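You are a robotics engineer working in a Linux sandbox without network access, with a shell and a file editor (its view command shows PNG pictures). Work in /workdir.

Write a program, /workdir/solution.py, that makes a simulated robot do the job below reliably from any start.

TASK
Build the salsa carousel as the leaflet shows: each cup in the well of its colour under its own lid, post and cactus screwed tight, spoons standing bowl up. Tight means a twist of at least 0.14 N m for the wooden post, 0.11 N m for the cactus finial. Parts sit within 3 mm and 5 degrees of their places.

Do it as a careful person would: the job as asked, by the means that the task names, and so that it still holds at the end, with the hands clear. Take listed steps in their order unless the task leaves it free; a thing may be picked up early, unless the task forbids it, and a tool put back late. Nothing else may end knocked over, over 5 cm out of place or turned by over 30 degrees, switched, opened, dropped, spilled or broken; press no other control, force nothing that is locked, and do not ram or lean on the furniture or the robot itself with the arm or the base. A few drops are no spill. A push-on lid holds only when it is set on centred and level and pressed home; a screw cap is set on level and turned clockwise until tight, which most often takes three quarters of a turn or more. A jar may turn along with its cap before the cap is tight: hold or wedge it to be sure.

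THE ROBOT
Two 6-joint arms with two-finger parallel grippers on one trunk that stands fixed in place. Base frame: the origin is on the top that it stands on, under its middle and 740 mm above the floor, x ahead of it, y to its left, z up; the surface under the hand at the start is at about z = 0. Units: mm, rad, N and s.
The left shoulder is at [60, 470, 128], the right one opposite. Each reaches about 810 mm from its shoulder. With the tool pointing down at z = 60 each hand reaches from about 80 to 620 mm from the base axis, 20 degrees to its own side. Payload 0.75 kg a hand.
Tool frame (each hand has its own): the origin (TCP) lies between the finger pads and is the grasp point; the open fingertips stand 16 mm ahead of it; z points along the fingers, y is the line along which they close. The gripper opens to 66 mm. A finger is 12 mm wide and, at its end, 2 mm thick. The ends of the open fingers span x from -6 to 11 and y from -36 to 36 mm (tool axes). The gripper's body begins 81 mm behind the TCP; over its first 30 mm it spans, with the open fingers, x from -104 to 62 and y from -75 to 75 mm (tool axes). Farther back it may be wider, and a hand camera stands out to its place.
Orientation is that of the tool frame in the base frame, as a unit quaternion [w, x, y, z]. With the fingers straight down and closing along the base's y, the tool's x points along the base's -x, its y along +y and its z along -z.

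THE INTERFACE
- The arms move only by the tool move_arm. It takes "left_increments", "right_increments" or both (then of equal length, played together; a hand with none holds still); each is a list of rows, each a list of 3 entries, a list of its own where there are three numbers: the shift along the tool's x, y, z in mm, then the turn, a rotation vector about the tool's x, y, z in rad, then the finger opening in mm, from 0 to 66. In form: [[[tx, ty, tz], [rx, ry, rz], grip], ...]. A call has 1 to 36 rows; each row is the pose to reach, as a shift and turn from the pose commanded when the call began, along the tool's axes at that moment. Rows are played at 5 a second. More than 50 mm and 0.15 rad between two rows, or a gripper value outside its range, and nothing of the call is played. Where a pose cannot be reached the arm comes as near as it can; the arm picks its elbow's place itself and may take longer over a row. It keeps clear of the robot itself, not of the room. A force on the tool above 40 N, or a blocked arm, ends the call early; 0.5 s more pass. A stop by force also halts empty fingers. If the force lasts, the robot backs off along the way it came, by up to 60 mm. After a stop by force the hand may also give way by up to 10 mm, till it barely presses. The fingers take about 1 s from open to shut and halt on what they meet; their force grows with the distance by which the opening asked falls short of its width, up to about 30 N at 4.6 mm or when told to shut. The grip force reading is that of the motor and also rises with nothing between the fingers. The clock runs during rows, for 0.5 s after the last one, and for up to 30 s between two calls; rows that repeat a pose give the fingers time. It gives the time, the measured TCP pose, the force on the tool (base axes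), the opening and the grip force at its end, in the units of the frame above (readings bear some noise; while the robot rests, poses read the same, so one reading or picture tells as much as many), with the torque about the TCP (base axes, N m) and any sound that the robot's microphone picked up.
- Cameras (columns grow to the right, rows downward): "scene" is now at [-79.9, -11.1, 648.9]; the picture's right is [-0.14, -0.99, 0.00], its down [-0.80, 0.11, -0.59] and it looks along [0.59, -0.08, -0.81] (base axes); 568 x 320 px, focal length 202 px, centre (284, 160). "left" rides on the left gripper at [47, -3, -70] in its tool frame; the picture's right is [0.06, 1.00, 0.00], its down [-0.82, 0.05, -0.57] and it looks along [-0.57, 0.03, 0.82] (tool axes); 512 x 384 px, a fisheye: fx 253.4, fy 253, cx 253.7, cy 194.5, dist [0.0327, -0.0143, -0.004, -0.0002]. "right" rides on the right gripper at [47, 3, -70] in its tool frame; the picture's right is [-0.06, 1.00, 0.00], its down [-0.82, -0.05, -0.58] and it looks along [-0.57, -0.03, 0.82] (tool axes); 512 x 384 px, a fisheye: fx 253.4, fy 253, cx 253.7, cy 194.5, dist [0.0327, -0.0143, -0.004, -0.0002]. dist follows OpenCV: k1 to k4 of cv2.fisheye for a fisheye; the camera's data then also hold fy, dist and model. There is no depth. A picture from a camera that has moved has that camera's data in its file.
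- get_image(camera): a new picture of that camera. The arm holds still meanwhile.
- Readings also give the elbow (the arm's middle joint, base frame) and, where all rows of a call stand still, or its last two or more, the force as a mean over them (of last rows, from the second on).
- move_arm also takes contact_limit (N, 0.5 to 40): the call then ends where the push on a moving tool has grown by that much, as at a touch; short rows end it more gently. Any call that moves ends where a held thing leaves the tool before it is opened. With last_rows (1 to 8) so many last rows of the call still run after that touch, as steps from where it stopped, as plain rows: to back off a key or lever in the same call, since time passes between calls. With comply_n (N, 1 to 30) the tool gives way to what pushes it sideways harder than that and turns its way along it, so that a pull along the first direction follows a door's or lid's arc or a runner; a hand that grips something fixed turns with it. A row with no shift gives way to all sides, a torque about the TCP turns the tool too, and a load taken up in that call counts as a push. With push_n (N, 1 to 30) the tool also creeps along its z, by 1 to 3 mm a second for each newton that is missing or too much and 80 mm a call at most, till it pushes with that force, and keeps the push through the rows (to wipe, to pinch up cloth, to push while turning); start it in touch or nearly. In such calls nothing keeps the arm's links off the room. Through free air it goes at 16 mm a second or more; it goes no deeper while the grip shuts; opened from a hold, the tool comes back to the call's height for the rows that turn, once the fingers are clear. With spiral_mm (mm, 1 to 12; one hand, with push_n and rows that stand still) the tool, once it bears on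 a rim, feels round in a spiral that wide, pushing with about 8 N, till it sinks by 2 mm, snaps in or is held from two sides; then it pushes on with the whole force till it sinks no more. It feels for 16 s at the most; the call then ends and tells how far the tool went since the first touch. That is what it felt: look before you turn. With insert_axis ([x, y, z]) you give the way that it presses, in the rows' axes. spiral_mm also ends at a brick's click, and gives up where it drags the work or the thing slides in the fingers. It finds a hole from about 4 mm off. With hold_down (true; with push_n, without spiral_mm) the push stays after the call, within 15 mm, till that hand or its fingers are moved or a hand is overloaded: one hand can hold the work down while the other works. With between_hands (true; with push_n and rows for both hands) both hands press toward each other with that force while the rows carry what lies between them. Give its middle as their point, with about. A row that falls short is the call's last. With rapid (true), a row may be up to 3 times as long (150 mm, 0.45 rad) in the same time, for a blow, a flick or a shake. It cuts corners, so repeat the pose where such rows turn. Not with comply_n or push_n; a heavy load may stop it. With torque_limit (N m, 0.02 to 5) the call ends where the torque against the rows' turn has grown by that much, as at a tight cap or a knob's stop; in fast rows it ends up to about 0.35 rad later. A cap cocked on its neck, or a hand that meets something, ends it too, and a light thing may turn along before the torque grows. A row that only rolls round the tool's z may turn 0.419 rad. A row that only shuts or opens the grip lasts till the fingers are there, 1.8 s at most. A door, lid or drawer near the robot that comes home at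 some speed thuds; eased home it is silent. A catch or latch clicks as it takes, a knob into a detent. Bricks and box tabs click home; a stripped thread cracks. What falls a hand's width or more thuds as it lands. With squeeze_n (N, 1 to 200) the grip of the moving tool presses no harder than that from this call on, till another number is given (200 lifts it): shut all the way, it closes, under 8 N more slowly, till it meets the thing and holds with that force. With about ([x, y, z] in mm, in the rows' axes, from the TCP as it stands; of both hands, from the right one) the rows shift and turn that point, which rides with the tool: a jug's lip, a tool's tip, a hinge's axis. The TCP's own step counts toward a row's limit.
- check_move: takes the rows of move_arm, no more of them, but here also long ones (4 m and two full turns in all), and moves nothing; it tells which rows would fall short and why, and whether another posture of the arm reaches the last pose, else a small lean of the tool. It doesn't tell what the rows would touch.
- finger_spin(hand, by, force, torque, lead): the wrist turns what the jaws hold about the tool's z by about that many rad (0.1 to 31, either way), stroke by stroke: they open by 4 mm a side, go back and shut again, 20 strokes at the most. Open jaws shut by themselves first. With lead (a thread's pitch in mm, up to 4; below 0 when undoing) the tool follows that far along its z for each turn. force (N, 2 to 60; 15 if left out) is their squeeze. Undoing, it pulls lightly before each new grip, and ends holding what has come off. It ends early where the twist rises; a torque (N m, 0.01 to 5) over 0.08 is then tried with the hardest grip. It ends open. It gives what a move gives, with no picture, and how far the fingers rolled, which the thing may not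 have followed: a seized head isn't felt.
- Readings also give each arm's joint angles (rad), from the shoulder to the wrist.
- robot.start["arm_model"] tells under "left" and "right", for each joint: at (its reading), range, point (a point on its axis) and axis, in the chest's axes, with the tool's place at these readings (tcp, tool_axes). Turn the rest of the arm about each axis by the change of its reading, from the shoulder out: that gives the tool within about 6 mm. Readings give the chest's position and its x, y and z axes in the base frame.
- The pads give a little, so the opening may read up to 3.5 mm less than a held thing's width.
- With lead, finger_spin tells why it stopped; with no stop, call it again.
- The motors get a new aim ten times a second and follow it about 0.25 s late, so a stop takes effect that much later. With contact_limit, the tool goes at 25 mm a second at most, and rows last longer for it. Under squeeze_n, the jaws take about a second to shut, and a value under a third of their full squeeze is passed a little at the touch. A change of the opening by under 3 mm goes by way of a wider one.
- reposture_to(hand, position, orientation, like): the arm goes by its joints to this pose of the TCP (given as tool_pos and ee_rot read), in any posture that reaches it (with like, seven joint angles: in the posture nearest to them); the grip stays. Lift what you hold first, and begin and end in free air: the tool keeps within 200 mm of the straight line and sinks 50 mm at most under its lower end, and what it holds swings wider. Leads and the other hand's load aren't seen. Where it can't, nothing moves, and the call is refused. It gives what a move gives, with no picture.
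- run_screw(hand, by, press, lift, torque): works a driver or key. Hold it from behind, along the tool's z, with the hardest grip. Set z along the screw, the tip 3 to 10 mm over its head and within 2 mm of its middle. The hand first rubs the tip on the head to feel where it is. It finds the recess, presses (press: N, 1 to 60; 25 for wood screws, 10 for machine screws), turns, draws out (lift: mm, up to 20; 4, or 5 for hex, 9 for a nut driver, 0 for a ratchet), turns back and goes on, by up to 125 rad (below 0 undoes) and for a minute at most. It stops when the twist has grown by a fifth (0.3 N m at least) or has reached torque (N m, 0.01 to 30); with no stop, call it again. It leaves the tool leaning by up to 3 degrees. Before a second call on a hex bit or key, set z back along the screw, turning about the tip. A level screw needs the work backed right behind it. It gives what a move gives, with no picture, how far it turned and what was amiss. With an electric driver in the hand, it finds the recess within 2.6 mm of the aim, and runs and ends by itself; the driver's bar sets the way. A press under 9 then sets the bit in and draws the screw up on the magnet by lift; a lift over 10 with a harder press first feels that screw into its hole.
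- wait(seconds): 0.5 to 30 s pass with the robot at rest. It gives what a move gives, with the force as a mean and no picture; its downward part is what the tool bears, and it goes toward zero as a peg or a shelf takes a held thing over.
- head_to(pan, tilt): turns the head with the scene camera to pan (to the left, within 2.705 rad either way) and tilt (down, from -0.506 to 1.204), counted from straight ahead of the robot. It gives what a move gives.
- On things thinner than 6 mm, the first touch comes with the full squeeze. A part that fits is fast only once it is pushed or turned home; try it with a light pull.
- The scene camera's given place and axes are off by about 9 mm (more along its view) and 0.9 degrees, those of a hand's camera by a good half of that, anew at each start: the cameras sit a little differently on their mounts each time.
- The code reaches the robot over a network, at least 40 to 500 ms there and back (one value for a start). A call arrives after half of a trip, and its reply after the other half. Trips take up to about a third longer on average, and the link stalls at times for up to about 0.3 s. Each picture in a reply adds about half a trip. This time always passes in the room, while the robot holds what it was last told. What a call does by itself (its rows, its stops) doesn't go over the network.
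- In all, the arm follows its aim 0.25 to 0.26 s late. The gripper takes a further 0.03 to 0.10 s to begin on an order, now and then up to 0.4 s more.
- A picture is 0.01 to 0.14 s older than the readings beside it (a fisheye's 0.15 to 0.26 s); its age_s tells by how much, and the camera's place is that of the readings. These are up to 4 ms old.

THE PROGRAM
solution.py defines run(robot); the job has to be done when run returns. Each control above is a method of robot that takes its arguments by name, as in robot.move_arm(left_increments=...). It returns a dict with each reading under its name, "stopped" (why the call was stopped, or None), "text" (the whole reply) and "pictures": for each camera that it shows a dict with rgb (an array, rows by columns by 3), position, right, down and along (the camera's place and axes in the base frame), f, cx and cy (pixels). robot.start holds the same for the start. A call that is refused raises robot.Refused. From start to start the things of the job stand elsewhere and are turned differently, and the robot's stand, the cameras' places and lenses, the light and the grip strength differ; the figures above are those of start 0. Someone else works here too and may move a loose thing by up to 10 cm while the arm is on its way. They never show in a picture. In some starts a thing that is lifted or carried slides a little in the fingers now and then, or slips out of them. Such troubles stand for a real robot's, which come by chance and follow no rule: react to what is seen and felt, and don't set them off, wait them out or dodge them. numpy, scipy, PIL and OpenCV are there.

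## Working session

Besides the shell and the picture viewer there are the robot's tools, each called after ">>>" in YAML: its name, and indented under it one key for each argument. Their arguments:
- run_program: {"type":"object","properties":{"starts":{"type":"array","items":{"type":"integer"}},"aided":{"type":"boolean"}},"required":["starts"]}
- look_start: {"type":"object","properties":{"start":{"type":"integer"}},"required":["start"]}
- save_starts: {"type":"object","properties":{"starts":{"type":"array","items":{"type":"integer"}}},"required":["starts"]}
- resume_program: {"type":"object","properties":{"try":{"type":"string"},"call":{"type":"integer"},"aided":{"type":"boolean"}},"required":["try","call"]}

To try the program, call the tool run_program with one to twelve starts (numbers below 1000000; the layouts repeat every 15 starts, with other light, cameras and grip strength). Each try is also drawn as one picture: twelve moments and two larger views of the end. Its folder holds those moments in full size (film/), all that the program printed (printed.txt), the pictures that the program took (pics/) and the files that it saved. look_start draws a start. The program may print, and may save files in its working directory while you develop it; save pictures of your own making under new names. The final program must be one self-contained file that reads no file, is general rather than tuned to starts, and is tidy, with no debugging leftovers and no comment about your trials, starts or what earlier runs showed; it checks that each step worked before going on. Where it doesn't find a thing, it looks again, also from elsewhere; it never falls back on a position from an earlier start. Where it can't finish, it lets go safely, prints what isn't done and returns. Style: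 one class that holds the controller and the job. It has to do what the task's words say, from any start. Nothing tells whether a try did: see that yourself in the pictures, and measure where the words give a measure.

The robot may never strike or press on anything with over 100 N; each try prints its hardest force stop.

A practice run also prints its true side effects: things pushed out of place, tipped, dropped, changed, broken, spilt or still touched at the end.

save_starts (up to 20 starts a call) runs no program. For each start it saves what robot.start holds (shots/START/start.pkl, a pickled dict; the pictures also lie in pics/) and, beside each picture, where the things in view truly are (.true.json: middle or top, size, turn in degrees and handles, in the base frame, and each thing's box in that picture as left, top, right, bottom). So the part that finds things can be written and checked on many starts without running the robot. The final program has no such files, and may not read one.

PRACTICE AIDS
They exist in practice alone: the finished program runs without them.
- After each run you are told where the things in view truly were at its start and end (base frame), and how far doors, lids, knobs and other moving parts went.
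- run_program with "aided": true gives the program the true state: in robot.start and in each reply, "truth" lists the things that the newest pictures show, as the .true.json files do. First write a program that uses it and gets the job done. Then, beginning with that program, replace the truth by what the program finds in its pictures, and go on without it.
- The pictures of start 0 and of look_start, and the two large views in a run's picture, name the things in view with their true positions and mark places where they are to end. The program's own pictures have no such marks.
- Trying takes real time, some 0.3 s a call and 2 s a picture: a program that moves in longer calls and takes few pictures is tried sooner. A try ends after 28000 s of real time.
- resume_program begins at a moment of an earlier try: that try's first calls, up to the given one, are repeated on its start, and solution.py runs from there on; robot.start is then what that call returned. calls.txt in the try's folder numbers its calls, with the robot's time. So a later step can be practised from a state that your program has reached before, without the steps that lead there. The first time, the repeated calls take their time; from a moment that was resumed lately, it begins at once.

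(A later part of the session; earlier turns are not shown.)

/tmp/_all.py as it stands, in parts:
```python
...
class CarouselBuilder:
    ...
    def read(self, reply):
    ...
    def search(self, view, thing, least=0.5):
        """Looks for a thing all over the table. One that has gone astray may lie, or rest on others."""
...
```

>>> run_program:
  starts: [165,178,170,177,180,193,185,166,169,171,174,176]
  aided: true

```text
start 165: the program ran to its end; ended at 1868 s after 924 calls; force stops 0; side effects: none; picture: runs/024_start165/film.png
truly, at the start (base frame, mm): carousel foot middle [268.0, 40.0, 39.0], turned 97.0 degrees; glide ring middle [393.0, 264.0, 4.0], turned -158.0 degrees; brass collar middle [331.0, 478.0, 4.0], turned -169.0 degrees; wooden turntable middle [172.0, 283.0, 17.0], turned 99.0 degrees; red salsa cup middle [95.0, -81.0, 23.0], turned 25.0 degrees; red cup lid middle [517.0, -318.0, 14.0], turned -129.0 degrees; yellow salsa cup middle [422.0, 46.0, 23.0], turned 105.0 degrees; yellow cup lid middle [131.0, -278.0, 14.0], turned -2.0 degrees; blue salsa cup middle [39.0, -251.0, 23.0], turned 28.0 degrees; blue cup lid middle [202.0, -159.0, 14.0], turned 60.0 degrees; green salsa cup middle [308.0, -225.0, 23.0], turned -127.0 degrees; green cup lid middle [246.0, -326.0, 14.0], turned -134.0 degrees; salsa spoon middle [441.0, -53.0, 66.0], turned -104.0 degrees; salsa spoon middle [429.0, -101.0, 66.0], turned -104.0 degrees; salsa spoon middle [416.0, -150.0, 66.0], turned -104.0 degrees; salsa spoon middle [404.0, -198.0, 66.0], turned -104.0 degrees
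truly, at the end (base frame, mm): brass collar middle [267.0, 41.0, 60.0], turned -159.0 degrees; wooden turntable middle [267.0, 41.0, 39.0], turned 174.0 degrees; red salsa cup middle [224.0, 93.0, 55.0], turned 90.0 degrees; red cup lid middle [224.0, 94.0, 86.0], turned -15.0 degrees; yellow salsa cup middle [214.0, 0.0, 55.0], turned 113.0 degrees; yellow cup lid middle [213.0, -1.0, 86.0], turned -39.0 degrees; blue salsa cup middle [309.0, -11.0, 55.0], turned 65.0 degrees; blue cup lid middle [309.0, -10.0, 86.0], turned 129.0 degrees; green salsa cup middle [320.0, 84.0, 55.0], turned -14.0 degrees; green cup lid middle [319.0, 84.0, 86.0], turned -155.0 degrees; salsa spoon middle [181.0, 50.0, 90.0], turned -98.0 degrees; salsa spoon middle [276.0, 127.0, 90.0], turned -5.0 degrees; salsa spoon middle [258.0, -44.0, 90.0], turned -7.0 degrees; salsa spoon middle [352.0, 32.0, 90.0], turned -96.0 degrees; wooden post middle [268.0, 41.0, 107.0], turned 29.0 degrees; cactus finial middle [268.0, 41.0, 171.0], turned 94.0 degrees
Setback: the post does not get tight.
The carousel is built.

start 178: the program ran to its end; ended at 1625 s after 696 calls; force stops 0; side effects: none; picture: runs/024_start178/film.png
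truly, at the start (base frame, mm): carousel foot middle [147.0, 132.0, 39.0], turned 118.0 degrees; glide ring middle [560.0, 341.0, 4.0], turned -49.0 degrees; brass collar middle [397.0, 590.0, 4.0], turned 17.0 degrees; wooden turntable middle [270.0, 422.0, 17.0], turned -173.0 degrees; red salsa cup middle [310.0, 55.0, 23.0], turned -92.0 degrees; red cup lid middle [171.0, -309.0, 14.0], turned -88.0 degrees; yellow salsa cup middle [60.0, -318.0, 23.0], turned -146.0 degrees; yellow cup lid middle [355.0, -430.0, 14.0], turned 59.0 degrees; blue salsa cup middle [205.0, -467.0, 23.0], turned 169.0 degrees; blue cup lid middle [180.0, -42.0, 14.0], turned 60.0 degrees; green salsa cup middle [271.0, -292.0, 23.0], turned -83.0 degrees; green cup lid middle [493.0, -260.0, 14.0], turned 106.0 degrees; salsa spoon middle [384.0, -125.0, 66.0], turned -101.0 degrees; salsa spoon middle [375.0, -174.0, 66.0], turned -101.0 degrees; salsa spoon middle [365.0, -223.0, 66.0], turned -101.0 degrees; salsa spoon middle [356.0, -272.0, 66.0], turned -101.0 degrees
truly, at the end (base frame, mm): brass collar middle [147.0, 133.0, 60.0], turned 145.0 degrees; wooden turntable middle [146.0, 133.0, 39.0], turned 25.0 degrees; red salsa cup middle [210.0, 110.0, 55.0], turned 159.0 degrees; red cup lid middle [209.0, 110.0, 86.0], turned -18.0 degrees; yellow salsa cup middle [169.0, 196.0, 55.0], turned -29.0 degrees; yellow cup lid middle [169.0, 196.0, 86.0], turned -96.0 degrees; blue salsa cup middle [83.0, 155.0, 55.0], turned 16.0 degrees; blue cup lid middle [83.0, 154.0, 86.0], turned -33.0 degrees; green salsa cup middle [122.0, 69.0, 55.0], turned -90.0 degrees; green cup lid middle [123.0, 69.0, 86.0], turned -81.0 degrees; salsa spoon middle [225.0, 168.0,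 90.0], turned 115.0 degrees; salsa spoon middle [182.0, 54.0, 90.0], turned -155.0 degrees; salsa spoon middle [110.0, 211.0, 90.0], turned -155.0 degrees; salsa spoon middle [68.0, 96.0, 90.0], turned 115.0 degrees; wooden post middle [147.0, 133.0, 107.0], turned -108.0 degrees; cactus finial middle [147.0, 133.0, 171.0], turned 59.0 degrees
Setback: the ring does not show where it was.
The carousel is built.

start 170: the program ran to its end; ended at 1791 s after 746 calls; force stops 0; side effects: none; picture: runs/024_start170/film.png
truly, at the start (base frame, mm): carousel foot middle [310.0, 28.0, 39.0], turned -89.0 degrees; glide ring middle [399.0, 318.0, 4.0], turned -144.0 degrees; brass collar middle [254.0, 422.0, 4.0], turned -113.0 degrees; wooden turntable middle [126.0, 255.0, 17.0], turned 162.0 degrees; red salsa cup middle [235.0, -340.0, 23.0], turned 157.0 degrees; red cup lid middle [506.0, -357.0, 14.0], turned 151.0 degrees; yellow salsa cup middle [139.0, 36.0, 23.0], turned -120.0 degrees; yellow cup lid middle [23.0, -260.0, 14.0], turned 168.0 degrees; blue salsa cup middle [399.0, -438.0, 23.0], turned -165.0 degrees; blue cup lid middle [446.0, 56.0, 14.0], turned 81.0 degrees; green salsa cup middle [158.0, -114.0, 23.0], turned 77.0 degrees; green cup lid middle [200.0, -254.0, 14.0], turned -165.0 degrees; salsa spoon middle [344.0, -163.0, 66.0], turned -75.0 degrees; salsa spoon middle [357.0, -212.0, 66.0], turned -75.0 degrees; salsa spoon middle [370.0, -260.0, 66.0], turned -75.0 degrees; salsa spoon middle [382.0, -308.0, 66.0], turned -75.0 degrees
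truly, at the end (base frame, mm): brass collar middle [310.0, 27.0, 60.0], turned -52.0 degrees; wooden turntable middle [311.0, 27.0, 39.0], turned -45.0 degrees; red salsa cup middle [312.0, -40.0, 55.0], turned -37.0 degrees; red cup lid middle [313.0, -40.0, 86.0], turned 137.0 degrees; yellow salsa cup middle [377.0, 28.0, 55.0], turned 17.0 degrees; yellow cup lid middle [378.0, 28.0, 86.0], turned -146.0 degrees; blue salsa cup middle [309.0, 94.0, 55.0], turned 60.0 degrees; blue cup lid middle [310.0, 94.0, 86.0], turned 111.0 degrees; green salsa cup middle [244.0, 26.0, 55.0], turned -54.0 degrees; green cup lid middle [245.0, 25.0, 86.0], turned 136.0 degrees; salsa spoon middle [372.0, -34.0, 90.0], turned 45.0 degrees; salsa spoon middle [372.0, 88.0, 90.0], turned 137.0 degrees; salsa spoon middle [250.0, -35.0, 90.0], turned -42.0 degrees; salsa spoon middle [250.0, 87.0, 90.0], turned -135.0 degrees; wooden post middle [310.0, 27.0, 107.0], turned -9.0 degrees; cactus finial middle [310.0, 27.0, 171.0], turned -155.0 degrees
Setback: the right arm was stopped: stopped in row 13 (right hand): the held thing left the tool; the commanded pose is now the measured one.
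Setback: the cactus does not show where it was.
The carousel is built.

start 177: the program ran to its end; ended at 1581 s after 715 calls; force stops 0; side effects: none; picture: runs/024_start177/film.png
truly, at the start (base frame, mm): carousel foot middle [277.0, -53.0, 39.0], turned -97.0 degrees; glide ring middle [400.0, 88.0, 4.0], turned -65.0 degrees; brass collar middle [354.0, 475.0, 4.0], turned 174.0 degrees; wooden turntable middle [159.0, 160.0, 17.0], turned -91.0 degrees; red salsa cup middle [339.0, -459.0, 23.0], turned 165.0 degrees; red cup lid middle [429.0, -111.0, 14.0], turned 1.0 degrees; yellow salsa cup middle [236.0, -202.0, 23.0], turned 174.0 degrees; yellow cup lid middle [219.0, -454.0, 14.0], turned -171.0 degrees; blue salsa cup middle [86.0, -323.0, 23.0], turned 95.0 degrees; blue cup lid middle [516.0, -268.0, 14.0], turned -13.0 degrees; green salsa cup middle [124.0, -112.0, 23.0], turned 93.0 degrees; green cup lid middle [404.0, -571.0, 14.0], turned 19.0 degrees; salsa spoon middle [397.0, -233.0, 66.0], turned -94.0 degrees; salsa spoon middle [393.0, -282.0, 66.0], turned -94.0 degrees; salsa spoon middle [390.0, -332.0, 66.0], turned -94.0 degrees; salsa spoon middle [387.0, -382.0, 66.0], turned -94.0 degrees
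truly, at the end (base frame, mm): brass collar middle [278.0, -54.0, 60.0], turned 174.0 degrees; wooden turntable middle [278.0, -54.0, 39.0], turned -153.0 degrees; red salsa cup middle [214.0, -34.0, 55.0], turned -48.0 degrees; red cup lid middle [215.0, -33.0, 86.0], turned -16.0 degrees; yellow salsa cup middle [256.0, -118.0, 55.0], turned 171.0 degrees; yellow cup lid middle [256.0, -117.0, 86.0], turned -129.0 degrees; blue salsa cup middle [341.0, -75.0, 55.0], turned 47.0 degrees; blue cup lid middle [340.0, -75.0, 86.0], turned 44.0 degrees; green salsa cup middle [297.0, 10.0, 55.0], turned 105.0 degrees; green cup lid middle [298.0, 10.0, 86.0], turned 46.0 degrees; salsa spoon middle [355.0, -15.0, 90.0], turned -62.0 degrees; salsa spoon middle [238.0, 23.0, 90.0], turned -152.0 degrees; salsa spoon middle [317.0, -130.0, 90.0], turned -153.0 degrees; salsa spoon middle [201.0, -93.0, 90.0], turned 118.0 degrees; wooden post middle [278.0, -54.0, 107.0], turned -71.0 degrees; cactus finial middle [278.0, -54.0, 171.0], turned -171.0 degrees
Setback: the turntable is not in the hand as it should be.
Setback: the collar has slipped out of the fingers.
The carousel is built.

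start 180: the program ran to its end; ended at 1495 s after 680 calls; force stops 0; side effects: none; picture: runs/024_start180/film.png
truly, at the start (base frame, mm): carousel foot middle [268.0, 40.0, 39.0], turned 97.0 degrees; glide ring middle [393.0, 264.0, 4.0], turned -158.0 degrees; brass collar middle [331.0, 478.0, 4.0], turned -169.0 degrees; wooden turntable middle [172.0, 283.0, 17.0], turned 99.0 degrees; red salsa cup middle [95.0, -81.0, 23.0], turned 25.0 degrees; red cup lid middle [517.0, -318.0, 14.0], turned -129.0 degrees; yellow salsa cup middle [422.0, 46.0, 23.0], turned 105.0 degrees; yellow cup lid middle [131.0, -278.0, 14.0], turned -2.0 degrees; blue salsa cup middle [39.0, -251.0, 23.0], turned 28.0 degrees; blue cup lid middle [202.0, -159.0, 14.0], turned 60.0 degrees; green salsa cup middle [308.0, -225.0, 23.0], turned -127.0 degrees; green cup lid middle [246.0, -326.0, 14.0], turned -134.0 degrees; salsa spoon middle [441.0, -53.0, 66.0], turned -104.0 degrees; salsa spoon middle [429.0, -101.0, 66.0], turned -104.0 degrees; salsa spoon middle [416.0, -150.0, 66.0], turned -104.0 degrees; salsa spoon middle [404.0, -198.0, 66.0], turned -104.0 degrees
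truly, at the end (base frame, mm): brass collar middle [268.0, 40.0, 60.0], turned -163.0 degrees; wooden turntable middle [267.0, 40.0, 39.0], turned 171.0 degrees; red salsa cup middle [228.0, 95.0, 55.0], turned 92.0 degrees; red cup lid middle [228.0, 95.0, 86.0], turned -3.0 degrees; yellow salsa cup middle [212.0, 2.0, 55.0], turned 110.0 degrees; yellow cup lid middle [212.0, 3.0, 86.0], turned -42.0 degrees; blue salsa cup middle [306.0, -15.0, 55.0], turned 63.0 degrees; blue cup lid middle [305.0, -16.0, 86.0], turned 140.0 degrees; green salsa cup middle [322.0, 78.0, 55.0], turned -167.0 degrees; green cup lid middle [321.0, 78.0, 86.0], turned -143.0 degrees; salsa spoon middle [182.0, 54.0, 90.0], turned -99.0 degrees; salsa spoon middle [282.0, 126.0, 90.0], turned -8.0 degrees; salsa spoon middle [253.0, -44.0, 90.0], turned -12.0 degrees; salsa spoon middle [352.0, 26.0, 90.0], turned -98.0 degrees; wooden post middle [268.0, 41.0, 107.0], turned 29.0 degrees; cactus finial middle [268.0, 41.0, 171.0], turned 75.0 degrees
The carousel is built.

start 193: the program ran to its end; ended at 1621 s after 720 calls; force stops 0; side effects: none; picture: runs/024_start193/film.png
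truly, at the start (base frame, mm): carousel foot middle [147.0, 132.0, 39.0], turned 118.0 degrees; glide ring middle [560.0, 341.0, 4.0], turned -49.0 degrees; brass collar middle [397.0, 590.0, 4.0], turned 17.0 degrees; wooden turntable middle [270.0, 422.0, 17.0], turned -173.0 degrees; red salsa cup middle [310.0, 55.0, 23.0], turned -92.0 degrees; red cup lid middle [171.0, -309.0, 14.0], turned -88.0 degrees; yellow salsa cup middle [60.0, -318.0, 23.0], turned -146.0 degrees; yellow cup lid middle [355.0, -430.0, 14.0], turned 59.0 degrees; blue salsa cup middle [205.0, -467.0, 23.0], turned 169.0 degrees; blue cup lid middle [180.0, -42.0, 14.0], turned 60.0 degrees; green salsa cup middle [271.0, -292.0, 23.0], turned -83.0 degrees; green cup lid middle [493.0, -260.0, 14.0], turned 106.0 degrees; salsa spoon middle [384.0, -125.0, 66.0], turned -101.0 degrees; salsa spoon middle [375.0, -174.0, 66.0], turned -101.0 degrees; salsa spoon middle [365.0, -223.0, 66.0], turned -101.0 degrees; salsa spoon middle [356.0, -272.0, 66.0], turned -101.0 degrees
truly, at the end (base frame, mm): brass collar middle [147.0, 133.0, 60.0], turned 3.0 degrees; wooden turntable middle [147.0, 133.0, 39.0], turned -123.0 degrees; red salsa cup middle [81.0, 119.0, 55.0], turned 10.0 degrees; red cup lid middle [81.0, 120.0, 86.0], turned -156.0 degrees; yellow salsa cup middle [160.0, 67.0, 55.0], turned 180.0 degrees; yellow cup lid middle [159.0, 66.0, 86.0], turned 115.0 degrees; blue salsa cup middle [212.0, 146.0, 55.0], turned -136.0 degrees; blue cup lid middle [211.0, 145.0, 86.0], turned 175.0 degrees; green salsa cup middle [132.0, 199.0, 55.0], turned 139.0 degrees; green cup lid middle [132.0, 198.0, 86.0], turned 133.0 degrees; salsa spoon middle [74.0, 179.0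, 90.0], turned -122.0 degrees; salsa spoon middle [100.0, 60.0, 90.0], turned -34.0 degrees; salsa spoon middle [219.0, 86.0, 90.0], turned 58.0 degrees; salsa spoon middle [193.0, 205.0, 90.0], turned -32.0 degrees; wooden post middle [147.0, 133.0, 107.0], turned -86.0 degrees; cactus finial middle [147.0, 133.0, 171.0], turned 70.0 degrees
The carousel is built.

start 185: the program ran to its end; ended at 1871 s after 770 calls; force stops 0; side effects: none; picture: runs/024_start185/film.png
truly, at the start (base frame, mm): carousel foot middle [310.0, 28.0, 39.0], turned -89.0 degrees; glide ring middle [399.0, 318.0, 4.0], turned -144.0 degrees; brass collar middle [254.0, 422.0, 4.0], turned -113.0 degrees; wooden turntable middle [126.0, 255.0, 17.0], turned 162.0 degrees; red salsa cup middle [235.0, -340.0, 23.0], turned 157.0 degrees; red cup lid middle [506.0, -357.0, 14.0], turned 151.0 degrees; yellow salsa cup middle [139.0, 36.0, 23.0], turned -120.0 degrees; yellow cup lid middle [23.0, -260.0, 14.0], turned 168.0 degrees; blue salsa cup middle [399.0, -438.0, 23.0], turned -165.0 degrees; blue cup lid middle [446.0, 56.0, 14.0], turned 81.0 degrees; green salsa cup middle [158.0, -114.0, 23.0], turned 77.0 degrees; green cup lid middle [200.0, -254.0, 14.0], turned -165.0 degrees; salsa spoon middle [344.0, -163.0, 66.0], turned -75.0 degrees; salsa spoon middle [357.0, -212.0, 66.0], turned -75.0 degrees; salsa spoon middle [370.0, -260.0, 66.0], turned -75.0 degrees; salsa spoon middle [382.0, -308.0, 66.0], turned -75.0 degrees
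truly, at the end (base frame, mm): brass collar middle [310.0, 28.0, 60.0], turned 136.0 degrees; wooden turntable middle [310.0, 28.0, 39.0], turned 39.0 degrees; red salsa cup middle [376.0, 22.0, 55.0], turned -148.0 degrees; red cup lid middle [376.0, 22.0, 86.0], turned 56.0 degrees; yellow salsa cup middle [315.0, 95.0, 55.0], turned 103.0 degrees; yellow cup lid middle [315.0, 95.0, 86.0], turned 30.0 degrees; blue salsa cup middle [243.0, 34.0, 55.0], turned 146.0 degrees; blue cup lid middle [243.0, 33.0, 86.0], turned 47.0 degrees; green salsa cup middle [304.0, -39.0, 55.0], turned -49.0 degrees; green cup lid middle [305.0, -39.0, 86.0], turned -125.0 degrees; salsa spoon middle [364.0, -38.0, 90.0], turned 40.0 degrees; salsa spoon middle [376.0, 83.0, 90.0], turned 129.0 degrees; salsa spoon middle [244.0, -27.0, 90.0], turned 131.0 degrees; salsa spoon middle [255.0, 95.0, 90.0], turned -139.0 degrees; wooden post middle [309.0, 29.0, 107.0], turned -29.0 degrees; cactus finial middle [309.0, 29.0, 171.0], turned -150.0 degrees
The carousel is built.

start 166: the program ran to its end; ended at 1720 s after 752 calls; force stops 0; side effects: none; picture: runs/024_start166/film.png
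truly, at the start (base frame, mm): carousel foot middle [331.0, 73.0, 39.0], turned 169.0 degrees; glide ring middle [339.0, 501.0, 4.0], turned 4.0 degrees; brass collar middle [147.0, 114.0, 4.0], turned 0.0 degrees; wooden turntable middle [284.0, 300.0, 17.0], turned -76.0 degrees; red salsa cup middle [272.0, -307.0, 23.0], turned -168.0 degrees; red cup lid middle [333.0, -187.0, 14.0], turned 33.0 degrees; yellow salsa cup middle [139.0, -59.0, 23.0], turned -171.0 degrees; yellow cup lid middle [263.0, -458.0, 14.0], turned -168.0 degrees; blue salsa cup middle [168.0, -364.0, 23.0], turned 0.0 degrees; blue cup lid middle [312.0, -63.0, 14.0], turned -102.0 degrees; green salsa cup middle [34.0, -228.0, 23.0], turned -99.0 degrees; green cup lid middle [373.0, -401.0, 14.0], turned 157.0 degrees; salsa spoon middle [426.0, -91.0, 66.0], turned -80.0 degrees; salsa spoon middle [435.0, -140.0, 66.0], turned -80.0 degrees; salsa spoon middle [443.0, -189.0, 66.0], turned -80.0 degrees; salsa spoon middle [452.0, -238.0, 66.0], turned -80.0 degrees
truly, at the end (base frame, mm): brass collar middle [327.0, 74.0, 60.0], turned -74.0 degrees; wooden turntable middle [327.0, 74.0, 39.0], turned 174.0 degrees; red salsa cup middle [285.0, 127.0, 55.0], turned 81.0 degrees; red cup lid middle [285.0, 127.0, 86.0], turned 13.0 degrees; yellow salsa cup middle [275.0, 33.0, 55.0], turned 168.0 degrees; yellow cup lid middle [276.0, 33.0, 86.0], turned 66.0 degrees; blue salsa cup middle [370.0, 22.0, 55.0], turned 114.0 degrees; blue cup lid middle [370.0, 23.0, 86.0], turned -136.0 degrees; green salsa cup middle [380.0, 117.0, 55.0], turned -86.0 degrees; green cup lid middle [380.0, 117.0, 86.0], turned -72.0 degrees; salsa spoon middle [412.0, 64.0, 90.0], turned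 -95.0 degrees; salsa spoon middle [336.0, 159.0, 90.0], turned 173.0 degrees; salsa spoon middle [318.0, -12.0, 90.0], turned 174.0 degrees; salsa spoon middle [241.0, 83.0, 90.0], turned -97.0 degrees; wooden post middle [327.0, 73.0, 107.0], turned -25.0 degrees; cactus finial middle [327.0, 73.0, 171.0], turned -135.0 degrees
The carousel is built.

start 169: the program ran to its end; ended at 1629 s after 746 calls; force stops 0; side effects: none; picture: runs/024_start169/film.png
truly, at the start (base frame, mm): carousel foot middle [409.0, 6.0, 39.0], turned -170.0 degrees; glide ring middle [267.0, 403.0, 4.0], turned -63.0 degrees; brass collar middle [312.0, 262.0, 4.0], turned -152.0 degrees; wooden turntable middle [124.0, 206.0, 17.0], turned -108.0 degrees; red salsa cup middle [204.0, -430.0, 23.0], turned 175.0 degrees; red cup lid middle [247.0, -106.0, 14.0], turned 117.0 degrees; yellow salsa cup middle [228.0, 6.0, 23.0], turned -141.0 degrees; yellow cup lid middle [322.0, -495.0, 14.0], turned -77.0 degrees; blue salsa cup middle [480.0, -382.0, 23.0], turned 23.0 degrees; blue cup lid middle [290.0, -254.0, 14.0], turned -171.0 degrees; green salsa cup middle [187.0, -214.0, 23.0], turned -169.0 degrees; green cup lid middle [119.0, -80.0, 14.0], turned 79.0 degrees; salsa spoon middle [375.0, -179.0, 66.0], turned -82.0 degrees; salsa spoon middle [382.0, -229.0, 66.0], turned -82.0 degrees; salsa spoon middle [389.0, -278.0, 66.0], turned -82.0 degrees; salsa spoon middle [396.0, -328.0, 66.0], turned -82.0 degrees
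truly, at the end (base frame, mm): brass collar middle [367.0, 49.0, 60.0], turned 44.0 degrees; wooden turntable middle [367.0, 49.0, 39.0], turned 122.0 degrees; red salsa cup middle [381.0, 115.0, 55.0], turned 74.0 degrees; red cup lid middle [381.0, 116.0, 86.0], turned -28.0 degrees; yellow salsa cup middle [302.0, 62.0, 55.0], turned 100.0 degrees; yellow cup lid middle [302.0, 62.0, 86.0], turned 47.0 degrees; blue salsa cup middle [354.0, -17.0, 55.0], turned 133.0 degrees; blue cup lid middle [354.0, -17.0, 86.0], turned 150.0 degrees; green salsa cup middle [433.0, 36.0, 55.0], turned -89.0 degrees; green cup lid middle [433.0, 37.0, 86.0], turned -36.0 degrees; salsa spoon middle [414.0, -24.0, 90.0], turned -147.0 degrees; salsa spoon middle [295.0, 2.0, 90.0], turned 122.0 degrees; salsa spoon middle [440.0, 96.0, 90.0], turned 122.0 degrees; salsa spoon middle [321.0, 121.0, 90.0], turned 34.0 degrees; wooden post middle [367.0, 48.0, 107.0], turned -170.0 degrees; cactus finial middle [367.0, 48.0, 171.0], turned -144.0 degrees
The carousel is built.

start 171: the program ran to its end; ended at 1687 s after 740 calls; force stops 0; side effects: none; picture: runs/024_start171/film.png
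truly, at the start (base frame, mm): carousel foot middle [387.0, 79.0, 39.0], turned -76.0 degrees; glide ring middle [244.0, 109.0, 4.0], turned 115.0 degrees; brass collar middle [324.0, 536.0, 4.0], turned -66.0 degrees; wooden turntable middle [282.0, 326.0, 17.0], turned -60.0 degrees; red salsa cup middle [51.0, -203.0, 23.0], turned 18.0 degrees; red cup lid middle [139.0, 89.0, 14.0], turned 141.0 degrees; yellow salsa cup middle [246.0, -26.0, 23.0], turned -50.0 degrees; yellow cup lid middle [167.0, -317.0, 14.0], turned -103.0 degrees; blue salsa cup middle [521.0, -217.0, 23.0], turned -99.0 degrees; blue cup lid middle [239.0, -184.0, 14.0], turned 30.0 degrees; green salsa cup middle [322.0, -437.0, 23.0], turned -34.0 degrees; green cup lid middle [365.0, -79.0, 14.0], turned -167.0 degrees; salsa spoon middle [376.0, -179.0, 66.0], turned -100.0 degrees; salsa spoon middle [367.0, -229.0, 66.0], turned -100.0 degrees; salsa spoon middle [359.0, -278.0, 66.0], turned -100.0 degrees; salsa spoon middle [351.0, -327.0, 66.0], turned -100.0 degrees
truly, at the end (base frame, mm): brass collar middle [386.0, 80.0, 60.0], turned 106.0 degrees; wooden turntable middle [386.0, 80.0, 39.0], turned 52.0 degrees; red salsa cup middle [452.0, 89.0, 55.0], turned 42.0 degrees; red cup lid middle [452.0, 90.0, 86.0], turned 30.0 degrees; yellow salsa cup middle [377.0, 147.0, 55.0], turned 108.0 degrees; yellow cup lid middle [376.0, 148.0, 86.0], turned 10.0 degrees; blue salsa cup middle [319.0, 71.0, 55.0], turned 147.0 degrees; blue cup lid middle [320.0, 70.0, 86.0], turned -113.0 degrees; green salsa cup middle [395.0, 14.0, 55.0], turned 68.0 degrees; green cup lid middle [395.0, 15.0, 86.0], turned 83.0 degrees; salsa spoon middle [454.0, 26.0, 90.0], turned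 -128.0 degrees; salsa spoon middle [332.0, 12.0, 90.0], turned 142.0 degrees; salsa spoon middle [438.0, 148.0, 90.0], turned 143.0 degrees; salsa spoon middle [318.0, 134.0, 90.0], turned 51.0 degrees; wooden post middle [386.0, 79.0, 107.0], turned -133.0 degrees; cactus finial middle [386.0, 79.0, 171.0], turned -56.0 degrees
Setback: the collar does not show where it was.
The carousel is built.

start 174: the program ran to its end; ended at 1565 s after 694 calls; force stops 0; side effects: none; picture: runs/024_start174/film.png
truly, at the start (base frame, mm): carousel foot middle [297.0, -16.0, 39.0], turned 166.0 degrees; glide ring middle [562.0, 288.0, 4.0], turned 180.0 degrees; brass collar middle [311.0, 356.0, 4.0], turned 86.0 degrees; wooden turntable middle [119.0, 264.0, 17.0], turned -125.0 degrees; red salsa cup middle [320.0, -407.0, 23.0], turned 82.0 degrees; red cup lid middle [319.0, -281.0, 14.0], turned 98.0 degrees; yellow salsa cup middle [133.0, -146.0, 23.0], turned -28.0 degrees; yellow cup lid middle [321.0, -524.0, 14.0], turned -63.0 degrees; blue salsa cup middle [205.0, -558.0, 23.0], turned 133.0 degrees; blue cup lid middle [24.0, -184.0, 14.0], turned 91.0 degrees; green salsa cup middle [303.0, -184.0, 23.0], turned -70.0 degrees; green cup lid middle [531.0, -308.0, 14.0], turned -121.0 degrees; salsa spoon middle [405.0, -235.0, 66.0], turned -90.0 degrees; salsa spoon middle [405.0, -285.0, 66.0], turned -90.0 degrees; salsa spoon middle [405.0, -335.0, 66.0], turned -90.0 degrees; salsa spoon middle [405.0, -385.0, 66.0], turned -90.0 degrees
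truly, at the end (base frame, mm): brass collar middle [297.0, -15.0, 60.0], turned -21.0 degrees; wooden turntable middle [297.0, -15.0, 39.0], turned 176.0 degrees; red salsa cup middle [253.0, 35.0, 55.0], turned -101.0 degrees; red cup lid middle [253.0, 34.0, 86.0], turned -86.0 degrees; yellow salsa cup middle [246.0, -59.0, 55.0], turned -107.0 degrees; yellow cup lid middle [247.0, -60.0, 86.0], turned -51.0 degrees; blue salsa cup middle [343.0, -65.0, 55.0], turned -36.0 degrees; blue cup lid middle [344.0, -65.0, 86.0], turned 59.0 degrees; green salsa cup middle [348.0, 31.0, 55.0], turned -118.0 degrees; green cup lid middle [348.0, 31.0, 86.0], turned 86.0 degrees; salsa spoon middle [384.0, -20.0, 90.0], turned -93.0 degrees; salsa spoon middle [303.0, 71.0, 90.0], turned 178.0 degrees; salsa spoon middle [292.0, -100.0, 90.0], turned 177.0 degrees; salsa spoon middle [212.0, -9.0, 90.0], turned 86.0 degrees; wooden post middle [297.0, -15.0, 107.0], turned -112.0 degrees; cactus finial middle [297.0, -15.0, 171.0], turned -56.0 degrees
The carousel is built.

start 176: the program ran to its end; ended at 2155 s after 830 calls; force stops 0; side effects: none; picture: runs/024_start176/film.png
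truly, at the start (base frame, mm): carousel foot middle [380.0, 68.0, 39.0], turned 173.0 degrees; glide ring middle [554.0, 389.0, 4.0], turned 133.0 degrees; brass collar middle [332.0, 408.0, 4.0], turned 55.0 degrees; wooden turntable middle [184.0, 269.0, 17.0], turned -88.0 degrees; red salsa cup middle [219.0, -216.0, 23.0], turned 13.0 degrees; red cup lid middle [19.0, -96.0, 14.0], turned 166.0 degrees; yellow salsa cup middle [112.0, 65.0, 23.0], turned 78.0 degrees; yellow cup lid middle [423.0, -420.0, 14.0], turned 144.0 degrees; blue salsa cup middle [317.0, -175.0, 23.0], turned -48.0 degrees; blue cup lid middle [237.0, -74.0, 14.0], turned -104.0 degrees; green salsa cup middle [96.0, -312.0, 23.0], turned -80.0 degrees; green cup lid middle [286.0, -346.0, 14.0], turned 150.0 degrees; salsa spoon middle [424.0, -99.0, 66.0], turned -97.0 degrees; salsa spoon middle [418.0, -149.0, 66.0], turned -97.0 degrees; salsa spoon middle [412.0, -199.0, 66.0], turned -97.0 degrees; salsa spoon middle [407.0, -248.0, 66.0], turned -97.0 degrees
truly, at the end (base frame, mm): brass collar middle [379.0, 69.0, 60.0], turned -111.0 degrees; wooden turntable middle [380.0, 69.0, 39.0], turned 150.0 degrees; red salsa cup middle [361.0, 133.0, 55.0], turned -121.0 degrees; red cup lid middle [361.0, 133.0, 86.0], turned 47.0 degrees; yellow salsa cup middle [315.0, 50.0, 55.0], turned -9.0 degrees; yellow cup lid middle [316.0, 50.0, 86.0], turned 57.0 degrees; blue salsa cup middle [398.0, 5.0, 55.0], turned -149.0 degrees; blue cup lid middle [399.0, 5.0, 86.0], turned -56.0 degrees; green salsa cup middle [444.0, 88.0, 55.0], turned 0.0 degrees; green cup lid middle [445.0, 88.0, 86.0], turned -27.0 degrees; salsa spoon middle [454.0, 26.0, 90.0], turned -120.0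 degrees; salsa spoon middle [337.0, -6.0, 90.0], turned 150.0 degrees; salsa spoon middle [422.0, 143.0, 90.0], turned 150.0 degrees; salsa spoon middle [305.0, 112.0, 90.0], turned 57.0 degrees; wooden post middle [379.0, 68.0, 107.0], turned -15.0 degrees; cactus finial middle [379.0, 68.0, 171.0], turned 129.0 degrees
The carousel is built.
```

```bash
cd /workdir/runs; grep -h "SETTLE \(post\|cactus\)\|STROKE\|LOWERED \(post\|cactus\)\|SETBACK\|CAUGHT" 024_start165/dev.txt | cut -c1-70 | paste - - | head -50
```

```text
[292] LOWERED post [ 0.3 -1.4  5. ] 0.7	[296] SETTLE post [ 0.1 -0.5  5.8] 0.2
[304] SETTLE post [ 0.  -0.2  5.5] 0.0	[309] STROKE 180 False
[312] SETTLE post [ 0.  -0.1  5.3] 0.0	[318] STROKE 180 False
[321] SETTLE post [ 0.  -0.1  4.7] 0.0	[327] STROKE 180 False
[330] SETTLE post [ 0.  -0.   4.1] 0.0	[337] STROKE 180 False
[340] SETTLE post [ 0.  -0.   3.5] 0.0	[346] STROKE 180 False
[349] SETTLE post [ 0.  -0.   2.8] 0.0	[355] STROKE 180 False
[358] SETTLE post [ 0.  -0.   2.2] 0.0	[364] STROKE 180 False
[367] SETTLE post [ 0.  -0.   1.6] 0.0	[374] STROKE 180 False
[377] SETTLE post [ 0. -0.  1.] 0.0	[393] STROKE 180 False
[396] SETTLE post [ 0.  -0.   0.7] 0.0	[413] STROKE 180 False
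[416] SETTLE post [ 0.  -0.   0.6] 0.0	[431] STROKE 180 False
[434] SETTLE post [ 0.  -0.   0.5] 0.0	[453] STROKE 180 False
[456] SETTLE post [-0.  -0.   0.5] 0.0	[470] STROKE 180 False
[473] SETTLE post [-0.  -0.   0.5] 0.0	[491] STROKE 180 False
[494] SETTLE post [-0.  -0.   0.4] 0.0	[509] STROKE 180 False
[512] SETTLE post [-0.  -0.   0.4] 0.0	[523] STROKE 180 False
[526] SETTLE post [-0.  -0.   0.3] 0.0	[542] STROKE 180 False
[545] SETTLE post [-0.  -0.   0.3] 0.0	[558] STROKE 180 False
[561] SETBACK RuntimeError('the post does not get tight') tighten < ad	[571] SETTLE post [-0.  -0.   0.4] 0.0
[585] STROKE 180 False	[588] SETTLE post [-0.  -0.   0.4] 0.0
[610] STROKE 180 False	[613] SETTLE post [-0.  -0.   0.3] 0.0
[622] STROKE 180 True	[625] SETTLE post [ 0.  -0.   0.1] 0.0
[644] LOWERED cactus [-0.8 -0.2  6. ] 0.7	[648] SETTLE cactus [-0.5 -0.4  5. ] 0.3
[654] SETTLE cactus [-0.  -0.1  5.7] 0.1	[659] STROKE 135 False
[662] SETTLE cactus [ 0.  -0.   5.6] 0.1	[670] STROKE 181 False
[673] SETTLE cactus [-0.  -0.   5.4] 0.0	[681] STROKE 181 False
[684] SETTLE cactus [ 0. -0.  5.] 0.0	[691] STROKE 181 False
[694] SETTLE cactus [ 0.  -0.   4.5] 0.0	[700] STROKE 181 False
[703] SETTLE cactus [ 0. -0.  4.] 0.0	[709] STROKE 181 False
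[712] SETTLE cactus [ 0.  -0.   3.5] 0.0	[718] STROKE 181 False
[721] SETTLE cactus [ 0. -0.  3.] 0.0	[729] STROKE 181 False
[732] SETTLE cactus [ 0.  -0.   2.6] 0.0	[740] STROKE 181 False
[743] SETTLE cactus [ 0.  -0.   1.5] 0.1	[749] STROKE 181 False
[752] SETTLE cactus [ 0.  -0.   1.3] 0.0	[761] STROKE 181 False
[764] SETTLE cactus [ 0.  -0.   0.9] 0.0	[770] STROKE 181 False
[773] SETTLE cactus [ 0.  -0.   0.6] 0.0	[785] STROKE 182 True
[788] SETTLE cactus [ 0.  -0.   0.2] 0.0	
```

```bash
cd /workdir/runs; cat > /tmp/s.py <<'E'
import re,glob,sys
for f in sorted(glob.glob(f'/workdir/runs/{sys.argv[1]}_*/dev.txt')):
    L=open(f).read().split('\n'); out=[]; n=0; tz=[]; st=None
    for i,l in enumerate(L):
        m=re.search(r'LOWERED (post|cactus) \[(.*?)\]',l)
        if m: out.append(m[1][0]+'L'+m[2].split()[-1])
        m=re.search(r'SETTLE (post|cactus) \[(.*?)\]',l)
        if m: st=m[2].split()[-1]
        m=re.search(r'Tz (\S+)',l)
        if m: tz.append(m[1])
        if 'STROKE' in l:
            n+=1
            if 'True' in l:
                y=next(x for x in L[i:] if 'yaws' in x).split('yaws')[1]
                out.append(f'<{n} strokes h{st} {tz[-3:]} {y}>'.replace("'",'')); n=0
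    print(f.split('/')[3][9:],' '.join(out))
E
python3 /tmp/s.py 024
```

```text
165 pL5. <21 strokes h0.3 [0.22, 0.26, 0.26]  [96.0, 106.0, None, None]> cL6. <13 strokes h0.6 [0.19, 0.24, 0.22]  [96.0, 105.0, None, None]>
166 pL5.4 <8 strokes h1.5 [0.27, 0.26, 0.29]  [166.0, -121.0, None, None]> cL6. <13 strokes h0.7 [0.23, 0.22, 0.26]  [165.0, -121.0, None, None]>
169 pL5.1 <8 strokes h1.5 [0.29, 0.25, 0.27]  [-170.0, -88.0, None, None]> cL5.6 <12 strokes h0.9 [0.22, 0.19, 0.15]  [-170.0, -88.0, None, None]>
170 pL0.1 pL5.2 <8 strokes h1.6 [0.2, 0.26, 0.28]  [-89.0, 21.0, None, None]> cL5.8 <13 strokes h0.7 [0.2, 0.2, 0.21]  [-89.0, 21.0, None, None]>
171 pL5.1 <8 strokes h1.8 [0.25, 0.23, 0.3]  [-77.0, -175.0, None, None]> cL6.1 <13 strokes h0.8 [0.22, 0.16, 0.18]  [-77.0, -176.0, None, None]>
174 pL4.9 <8 strokes h1.9 [0.25, 0.21, 0.25]  [166.0, -119.0, None, None]> cL5.5 <13 strokes h0.6 [0.16, 0.25, 0.22]  [166.0, -119.0, None, None]>
176 pL4.5 <8 strokes h1.6 [0.16, 0.25, 0.29]  [173.0, -81.0, None, None]> cL5.4 <14 strokes h-0.1 [0.21, 0.17, 0.25]  [173.0, -81.0, None, None]>
177 pL5.2 <9 strokes h1.1 [0.23, 0.29, 0.3]  [-98.0, -152.0, None, None]> cL6. <13 strokes h0.6 [0.16, 0.21, 0.25]  [-98.0, -152.0, None, None]>
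178 pL5.3 <9 strokes h1.3 [0.28, 0.3, 0.34]  [118.0, 121.0, None, None]> cL6.1 <13 strokes h0.8 [0.21, 0.18, 0.22]  [117.0, 120.0, None, None]>
180 pL5.3 <9 strokes h1.2 [0.21, 0.25, 0.28]  [97.0, 104.0, None, None]> cL5.9 <13 strokes h3.5 [0.15, 0.31, 0.35]  [97.0, 104.0, None, None]>
185 pL-0.4 pL5.5 <8 strokes h1.2 [0.16, 0.26, 0.28]  [-89.0, 149.0, None, None]> cL6.4 <14 strokes h1. [0.22, 0.21, 0.21]  [-89.0, 148.0, None, None]>
193 pL4.9 <8 strokes h1.9 [0.23, 0.28, 0.25]  [118.0, 118.0, None, None]> cL5.6 <13 strokes h1. [0.19, 0.22, 0.2]  [117.0, 118.0, None, None]>
```

```bash
cd /workdir/runs; f() { awk -F'[][]' -v A=$2 -v B=$3 '$2>=A && $2<=B' 024_start$1/dev.txt | sed -E 's/ at \[.*\] w / w /; s/F \[[^]]*\] //; s/TEXT move_arm stopped in (row [0-9]+).*/STOP \1/; s/look.*(post:[^ ]*).*yaws/\1/; s/contact//; s/  play//' | cut -c1-62 | paste - - ; }; f 165 368 456; echo; f 165 572 625;  grep -h "SETTLE cactus" 024_start180/dev.txt | paste - - -; sed -n '/def stroke/,/return False/p' ../dev/p7_job.py | head -3
```

```text
[369]  l 13 w 61.9 Tz -0.01  j5 79.9 80.3	[370]  l 8 w 61.9 Tz -0.02  j5 80.4 80.5
[371]  l 0 w 61.9 Tz -0.03  j5 80.4 80.4	[372]  l 0 w 22.8 Tz 0.0  j5 80.3 80.4
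[373]  l 20 w 22.8 Tz 0.02  j5 -9.4 -9.7	[374]  l 20 w 22.8 Tz 0.13  j5 -98.9 -99.7
[374] STROKE 180 False	[375]  l 2 w 22.8 Tz 0.01  j5 -98.9 -98.8
[376]  l 0 w 62.0 Tz 0.0  j5 -98.9 -98.8	[377] post:0.68/1.2/0.1 [97.0, 106.0, None, None]
[377] SITS post True [ 0. -0.  1.] 0.0	[377] SETTLE post [ 0. -0.  1.] 0.0
[379]  l 13 w 62.0 Tz -0.01  j5 79.9 80.2	[380]  l 8 w 62.0 Tz -0.01  j5 80.1 80.4
[381]  l 0 w 62.0 Tz 0.02  j5 80.1 80.3	[382]  l 0 w 22.8 Tz 0.04  j5 80.1 80.3
[383] STOP row 6	[383]  l 20 w 22.8 Tz -0.19  j5 64.6 64.6
[384]  l 3 w 22.7 Tz -0.03  j5 64.6 63.5	[385]  l 3 w 22.7 Tz 0.13  j5 64.5 62.5
[386]  l 3 w 22.7 Tz 0.21  j5 64.2 61.5	[387]  l 3 w 22.8 Tz 0.18  j5 63.1 60.5
[388]  l 3 w 22.8 Tz 0.18  j5 62.0 59.5	[389]  l 3 w 22.8 Tz 0.16  j5 60.9 58.5
[390]  l 3 w 22.8 Tz 0.17  j5 59.6 57.5	[391]  l 3 w 22.7 Tz 0.14  j5 58.7 56.5
[392]  l 3 w 22.7 Tz 0.13  j5 57.7 55.5	[393]  l 3 w 22.8 Tz 0.13  j5 56.5 54.5
[393] STROKE 180 False	[394]  l 2 w 22.8 Tz -0.15  j5 56.6 56.4
[395]  l 0 w 61.9 Tz -0.01  j5 57.4 56.4	[396] post:0.83/0.8/0.1 [97.0, 106.0, None, None]
[396] SITS post True [ 0.  -0.   0.7] 0.0	[396] SETTLE post [ 0.  -0.   0.7] 0.0
[397]  l 3 w 61.9 Tz 0.02  j5 79.9 79.1	[398]  l 0 w 61.9 Tz -0.03  j5 79.9 79.0
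[399]  l 0 w 22.8 Tz 0.04  j5 80.2 79.0	[400] STOP row 6
[400]  l 20 w 22.8 Tz -0.12  j5 65.5 65.5	[401]  l 3 w 22.8 Tz -0.03  j5 65.5 64.4
[402]  l 3 w 22.8 Tz 0.14  j5 65.5 63.4	[403]  l 3 w 22.8 Tz 0.26  j5 65.0 62.4
[404]  l 3 w 22.7 Tz 0.18  j5 63.8 61.4	[405]  l 3 w 22.7 Tz 0.2  j5 63.2 60.4
[406]  l 3 w 22.8 Tz 0.21  j5 61.9 59.4	[407]  l 3 w 22.8 Tz 0.19  j5 60.6 58.4
[408]  l 3 w 22.8 Tz 0.18  j5 59.7 57.4	[409]  l 3 w 22.8 Tz 0.11  j5 58.7 56.4
[410]  l 3 w 22.7 Tz 0.17  j5 57.5 55.4	[411]  l 3 w 22.8 Tz 0.16  j5 56.3 54.4
[412]  l 3 w 22.8 Tz 0.12  j5 55.2 53.4	[413]  l 3 w 22.8 Tz 0.11  j5 54.6 52.4
[413] STROKE 180 False	[414]  l 2 w 22.8 Tz -0.15  j5 54.7 54.5
[415]  l 0 w 62.1 Tz -0.04  j5 55.5 54.5	[416] post:0.79/0.3/0.5 [97.0, 106.0, None, None]
[416] SITS post True [ 0.  -0.   0.6] 0.0	[416] SETTLE post [ 0.  -0.   0.6] 0.0
[417]  l 3 w 62.1 Tz -0.01  j5 79.9 79.1	[418]  l 0 w 62.1 Tz -0.03  j5 79.9 79.0
[419]  l 0 w 23.1 Tz 0.0  j5 79.9 79.0	[420] STOP row 6
[420]  l 20 w 23.0 Tz -0.14  j5 63.9 63.9	[421]  l 3 w 23.0 Tz -0.01  j5 63.9 62.8
[422]  l 3 w 23.0 Tz 0.13  j5 63.8 61.8	[423]  l 3 w 23.0 Tz 0.19  j5 63.2 60.8
[424]  l 3 w 23.1 Tz 0.17  j5 62.3 59.8	[425]  l 3 w 23.1 Tz 0.2  j5 61.3 58.8
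[426]  l 3 w 23.1 Tz 0.19  j5 60.3 57.8	[427]  l 3 w 23.1 Tz 0.19  j5 59.1 56.8
[428]  l 3 w 23.1 Tz 0.17  j5 58.1 55.8	[429]  l 3 w 23.0 Tz 0.15  j5 57.0 54.8
[430]  l 3 w 23.1 Tz 0.12  j5 55.9 53.8	[431]  l 3 w 23.1 Tz 0.09  j5 55.0 52.8
[431] STROKE 180 False	[432]  l 2 w 23.1 Tz -0.13  j5 55.1 54.9
[433]  l 0 w 61.6 Tz 0.0  j5 55.9 54.9	[434] post:0.83/0.2/0.1 [97.0, 106.0, None, None]
[434] SITS post True [ 0.  -0.   0.5] 0.0	[434] SETTLE post [ 0.  -0.   0.5] 0.0
[435]  l 3 w 61.6 Tz -0.02  j5 80.1 79.1	[436]  l 8 w 61.6 Tz 0.01  j5 80.5 79.5
[437]  l 11 w 61.6 Tz 0.03  j5 80.4 79.5	[438]  l 0 w 61.6 Tz 0.02  j5 80.4 79.4
[439]  l 0 w 22.9 Tz 0.0  j5 80.4 79.4	[440] STOP row 7
[440]  l 20 w 22.9 Tz -0.13  j5 65.7 65.7	[441]  l 3 w 23.0 Tz -0.03  j5 65.7 64.6
[442]  l 3 w 23.0 Tz 0.16  j5 65.6 63.6	[443]  l 3 w 23.0 Tz 0.24  j5 65.1 62.6
[444]  l 3 w 23.0 Tz 0.24  j5 64.2 61.6	[445]  l 3 w 22.9 Tz 0.21  j5 62.9 60.6
[446]  l 3 w 23.0 Tz 0.18  j5 62.1 59.6	[447]  l 3 w 23.0 Tz 0.17  j5 60.8 58.6
[448]  l 3 w 23.0 Tz 0.19  j5 59.9 57.6	[449]  l 3 w 23.0 Tz 0.21  j5 58.8 56.6
[450]  l 3 w 23.0 Tz 0.19  j5 57.3 55.6	[451]  l 3 w 22.9 Tz 0.13  j5 56.4 54.6
[452]  l 3 w 23.0 Tz 0.14  j5 55.3 53.6	[453]  l 3 w 23.0 Tz 0.13  j5 54.7 52.6
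[453] STROKE 180 False	[454]  l 2 w 23.0 Tz -0.12  j5 54.7 54.6
[455]  l 0 w 62.1 Tz 0.0  j5 55.6 54.6	[456] post:0.77/0.2/3.0 [96.0, 106.0, None, None]
[456] SITS post True [-0.  -0.   0.5] 0.0	[456] SETTLE post [-0.  -0.   0.5] 0.0

[572]  l 1 w 61.8 Tz -0.03  j5 91.3 90.3	[573]  l 0 w 61.8 Tz 0.0  j5 91.3 90.2
[574]  l 0 w 22.9 Tz 0.01  j5 91.3 90.2	[575] STOP row 5
[575]  l 20 w 22.9 Tz -0.1  j5 81.3 81.3	[576]  l 3 w 22.9 Tz 0.0  j5 81.4 80.2
[577]  l 3 w 22.9 Tz 0.14  j5 81.3 79.2	[578]  l 3 w 22.8 Tz 0.22  j5 80.7 78.2
[579]  l 3 w 22.9 Tz 0.2  j5 79.5 77.2	[580]  l 3 w 22.9 Tz 0.22  j5 78.3 76.2
[581]  l 3 w 22.9 Tz 0.17  j5 77.7 75.2	[582]  l 3 w 22.9 Tz 0.21  j5 76.5 74.2
[583]  l 3 w 22.9 Tz 0.14  j5 75.2 73.2	[584]  l 3 w 22.8 Tz 0.11  j5 74.2 72.2
[585]  l 3 w 22.8 Tz 0.15  j5 73.3 71.2	[585] STROKE 180 False
[586]  l 2 w 22.8 Tz -0.06  j5 73.4 73.2	[587]  l 0 w 61.6 Tz -0.01  j5 73.7 73.2
[588] post:0.72/0.3/2.9 [96.0, 106.0, None, None]	[588] SITS post True [-0.  -0.   0.4] 0.0
[588] SETTLE post [-0.  -0.   0.4] 0.0	[589]  l 3 w 61.6 Tz 0.02  j5 91.9 91.0
[590]  l 8 w 61.6 Tz 0.0  j5 92.3 91.3	[591]  l 11 w 61.6 Tz -0.01  j5 92.0 91.1
[592]  l 0 w 61.6 Tz -0.03  j5 92.0 91.2	[593]  l 0 w 22.8 Tz 0.01  j5 92.0 91.2
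[594] STOP row 5	[594]  l 20 w 22.8 Tz -0.12  j5 80.9 80.9
[595]  l 3 w 22.8 Tz -0.01  j5 80.9 79.8	[596]  l 3 w 22.8 Tz 0.12  j5 80.8 78.8
[597]  l 3 w 22.8 Tz 0.17  j5 80.1 77.8	[598]  l 3 w 22.9 Tz 0.24  j5 79.0 76.8
[599]  l 3 w 22.9 Tz 0.18  j5 77.8 75.8	[600]  l 3 w 22.9 Tz 0.17  j5 76.8 74.8
[601]  l 3 w 22.9 Tz 0.18  j5 75.9 73.8	[602]  l 3 w 22.8 Tz 0.16  j5 74.8 72.8
[603]  l 3 w 22.8 Tz 0.14  j5 73.4 71.8	[604]  l 3 w 22.9 Tz 0.13  j5 72.4 70.8
[605]  l 3 w 22.9 Tz 0.17  j5 71.6 69.8	[606]  l 3 w 22.9 Tz 0.15  j5 70.8 68.8
[607]  l 3 w 22.9 Tz 0.21  j5 69.6 67.8	[608]  l 3 w 22.9 Tz 0.18  j5 68.9 66.8
[609]  l 3 w 22.9 Tz 0.19  j5 67.9 65.8	[610]  l 3 w 22.9 Tz 0.2  j5 67.0 64.8
[610] STROKE 180 False	[611]  l 2 w 22.9 Tz -0.06  j5 67.1 66.9
[612]  l 0 w 61.7 Tz -0.03  j5 67.4 66.9	[613] post:0.82/0.2/1.3 [96.0, 106.0, None, None]
[613] SITS post True [-0.  -0.   0.3] 0.0	[613] SETTLE post [-0.  -0.   0.3] 0.0
[614]  l 3 w 61.7 Tz 0.02  j5 91.6 91.0	[615]  l 0 w 61.7 Tz 0.0  j5 91.6 90.9
[616]  l 0 w 23.0 Tz -0.02  j5 91.6 90.9	[617] STOP row 5
[617]  l 20 w 23.1 Tz -0.14  j5 82.5 82.5	[618]  l 3 w 23.1 Tz 0.05  j5 82.5 81.4
[619]  l 3 w 23.1 Tz 0.13  j5 82.5 80.4	[620]  l 3 w 23.1 Tz 0.22  j5 81.9 79.4
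[621]  l 3 w 23.1 Tz 0.26  j5 81.0 78.4	[622]  l 3 w 23.0 Tz 0.26  j5 79.7 77.4
[622] STROKE 180 True	[623]  l 2 w 23.0 Tz -0.06  j5 79.7 79.6
[624]  l 0 w 61.7 Tz 0.03  j5 80.6 79.6	[625] post:0.80/0.8/4.2 [96.0, 106.0, None, None]
[625] SETTLE post [ 0.  -0.   0.1] 0.0	
[410] SETTLE cactus [-1.1 -0.4  4.8] 0.5	[416] SETTLE cactus [-0.   0.   5.6] 0.1	[426] SETTLE cactus [-0.   0.   5.7] 0.0
[435] SETTLE cactus [-0.   0.   5.8] 0.0	[445] SETTLE cactus [0.  0.  5.7] 0.0	[454] SETTLE cactus [ 0.  -0.   5.6] 0.0
[463] SETTLE cactus [ 0.  -0.   5.2] 0.0	[472] SETTLE cactus [ 0.  -0.   4.9] 0.0	[481] SETTLE cactus [ 0.  -0.   4.2] 0.0
[490] SETTLE cactus [ 0. -0.  4.] 0.0	[499] SETTLE cactus [ 0.  -0.   3.8] 0.0	[508] SETTLE cactus [ 0.  -0.   3.5] 0.0
[517] SETTLE cactus [-0.   0.   4.6] 0.0	[526] SETTLE cactus [0.  0.  3.5] 0.0	[538] SETTLE cactus [0.  0.  1.9] 0.0
    def stroke(self, arm, degrees, twist):
        """Turns what is gripped clockwise by up to this much. Tells whether it resisted with more than the twist."""
        torque = f"{arm.name}_wrist_torque"
```

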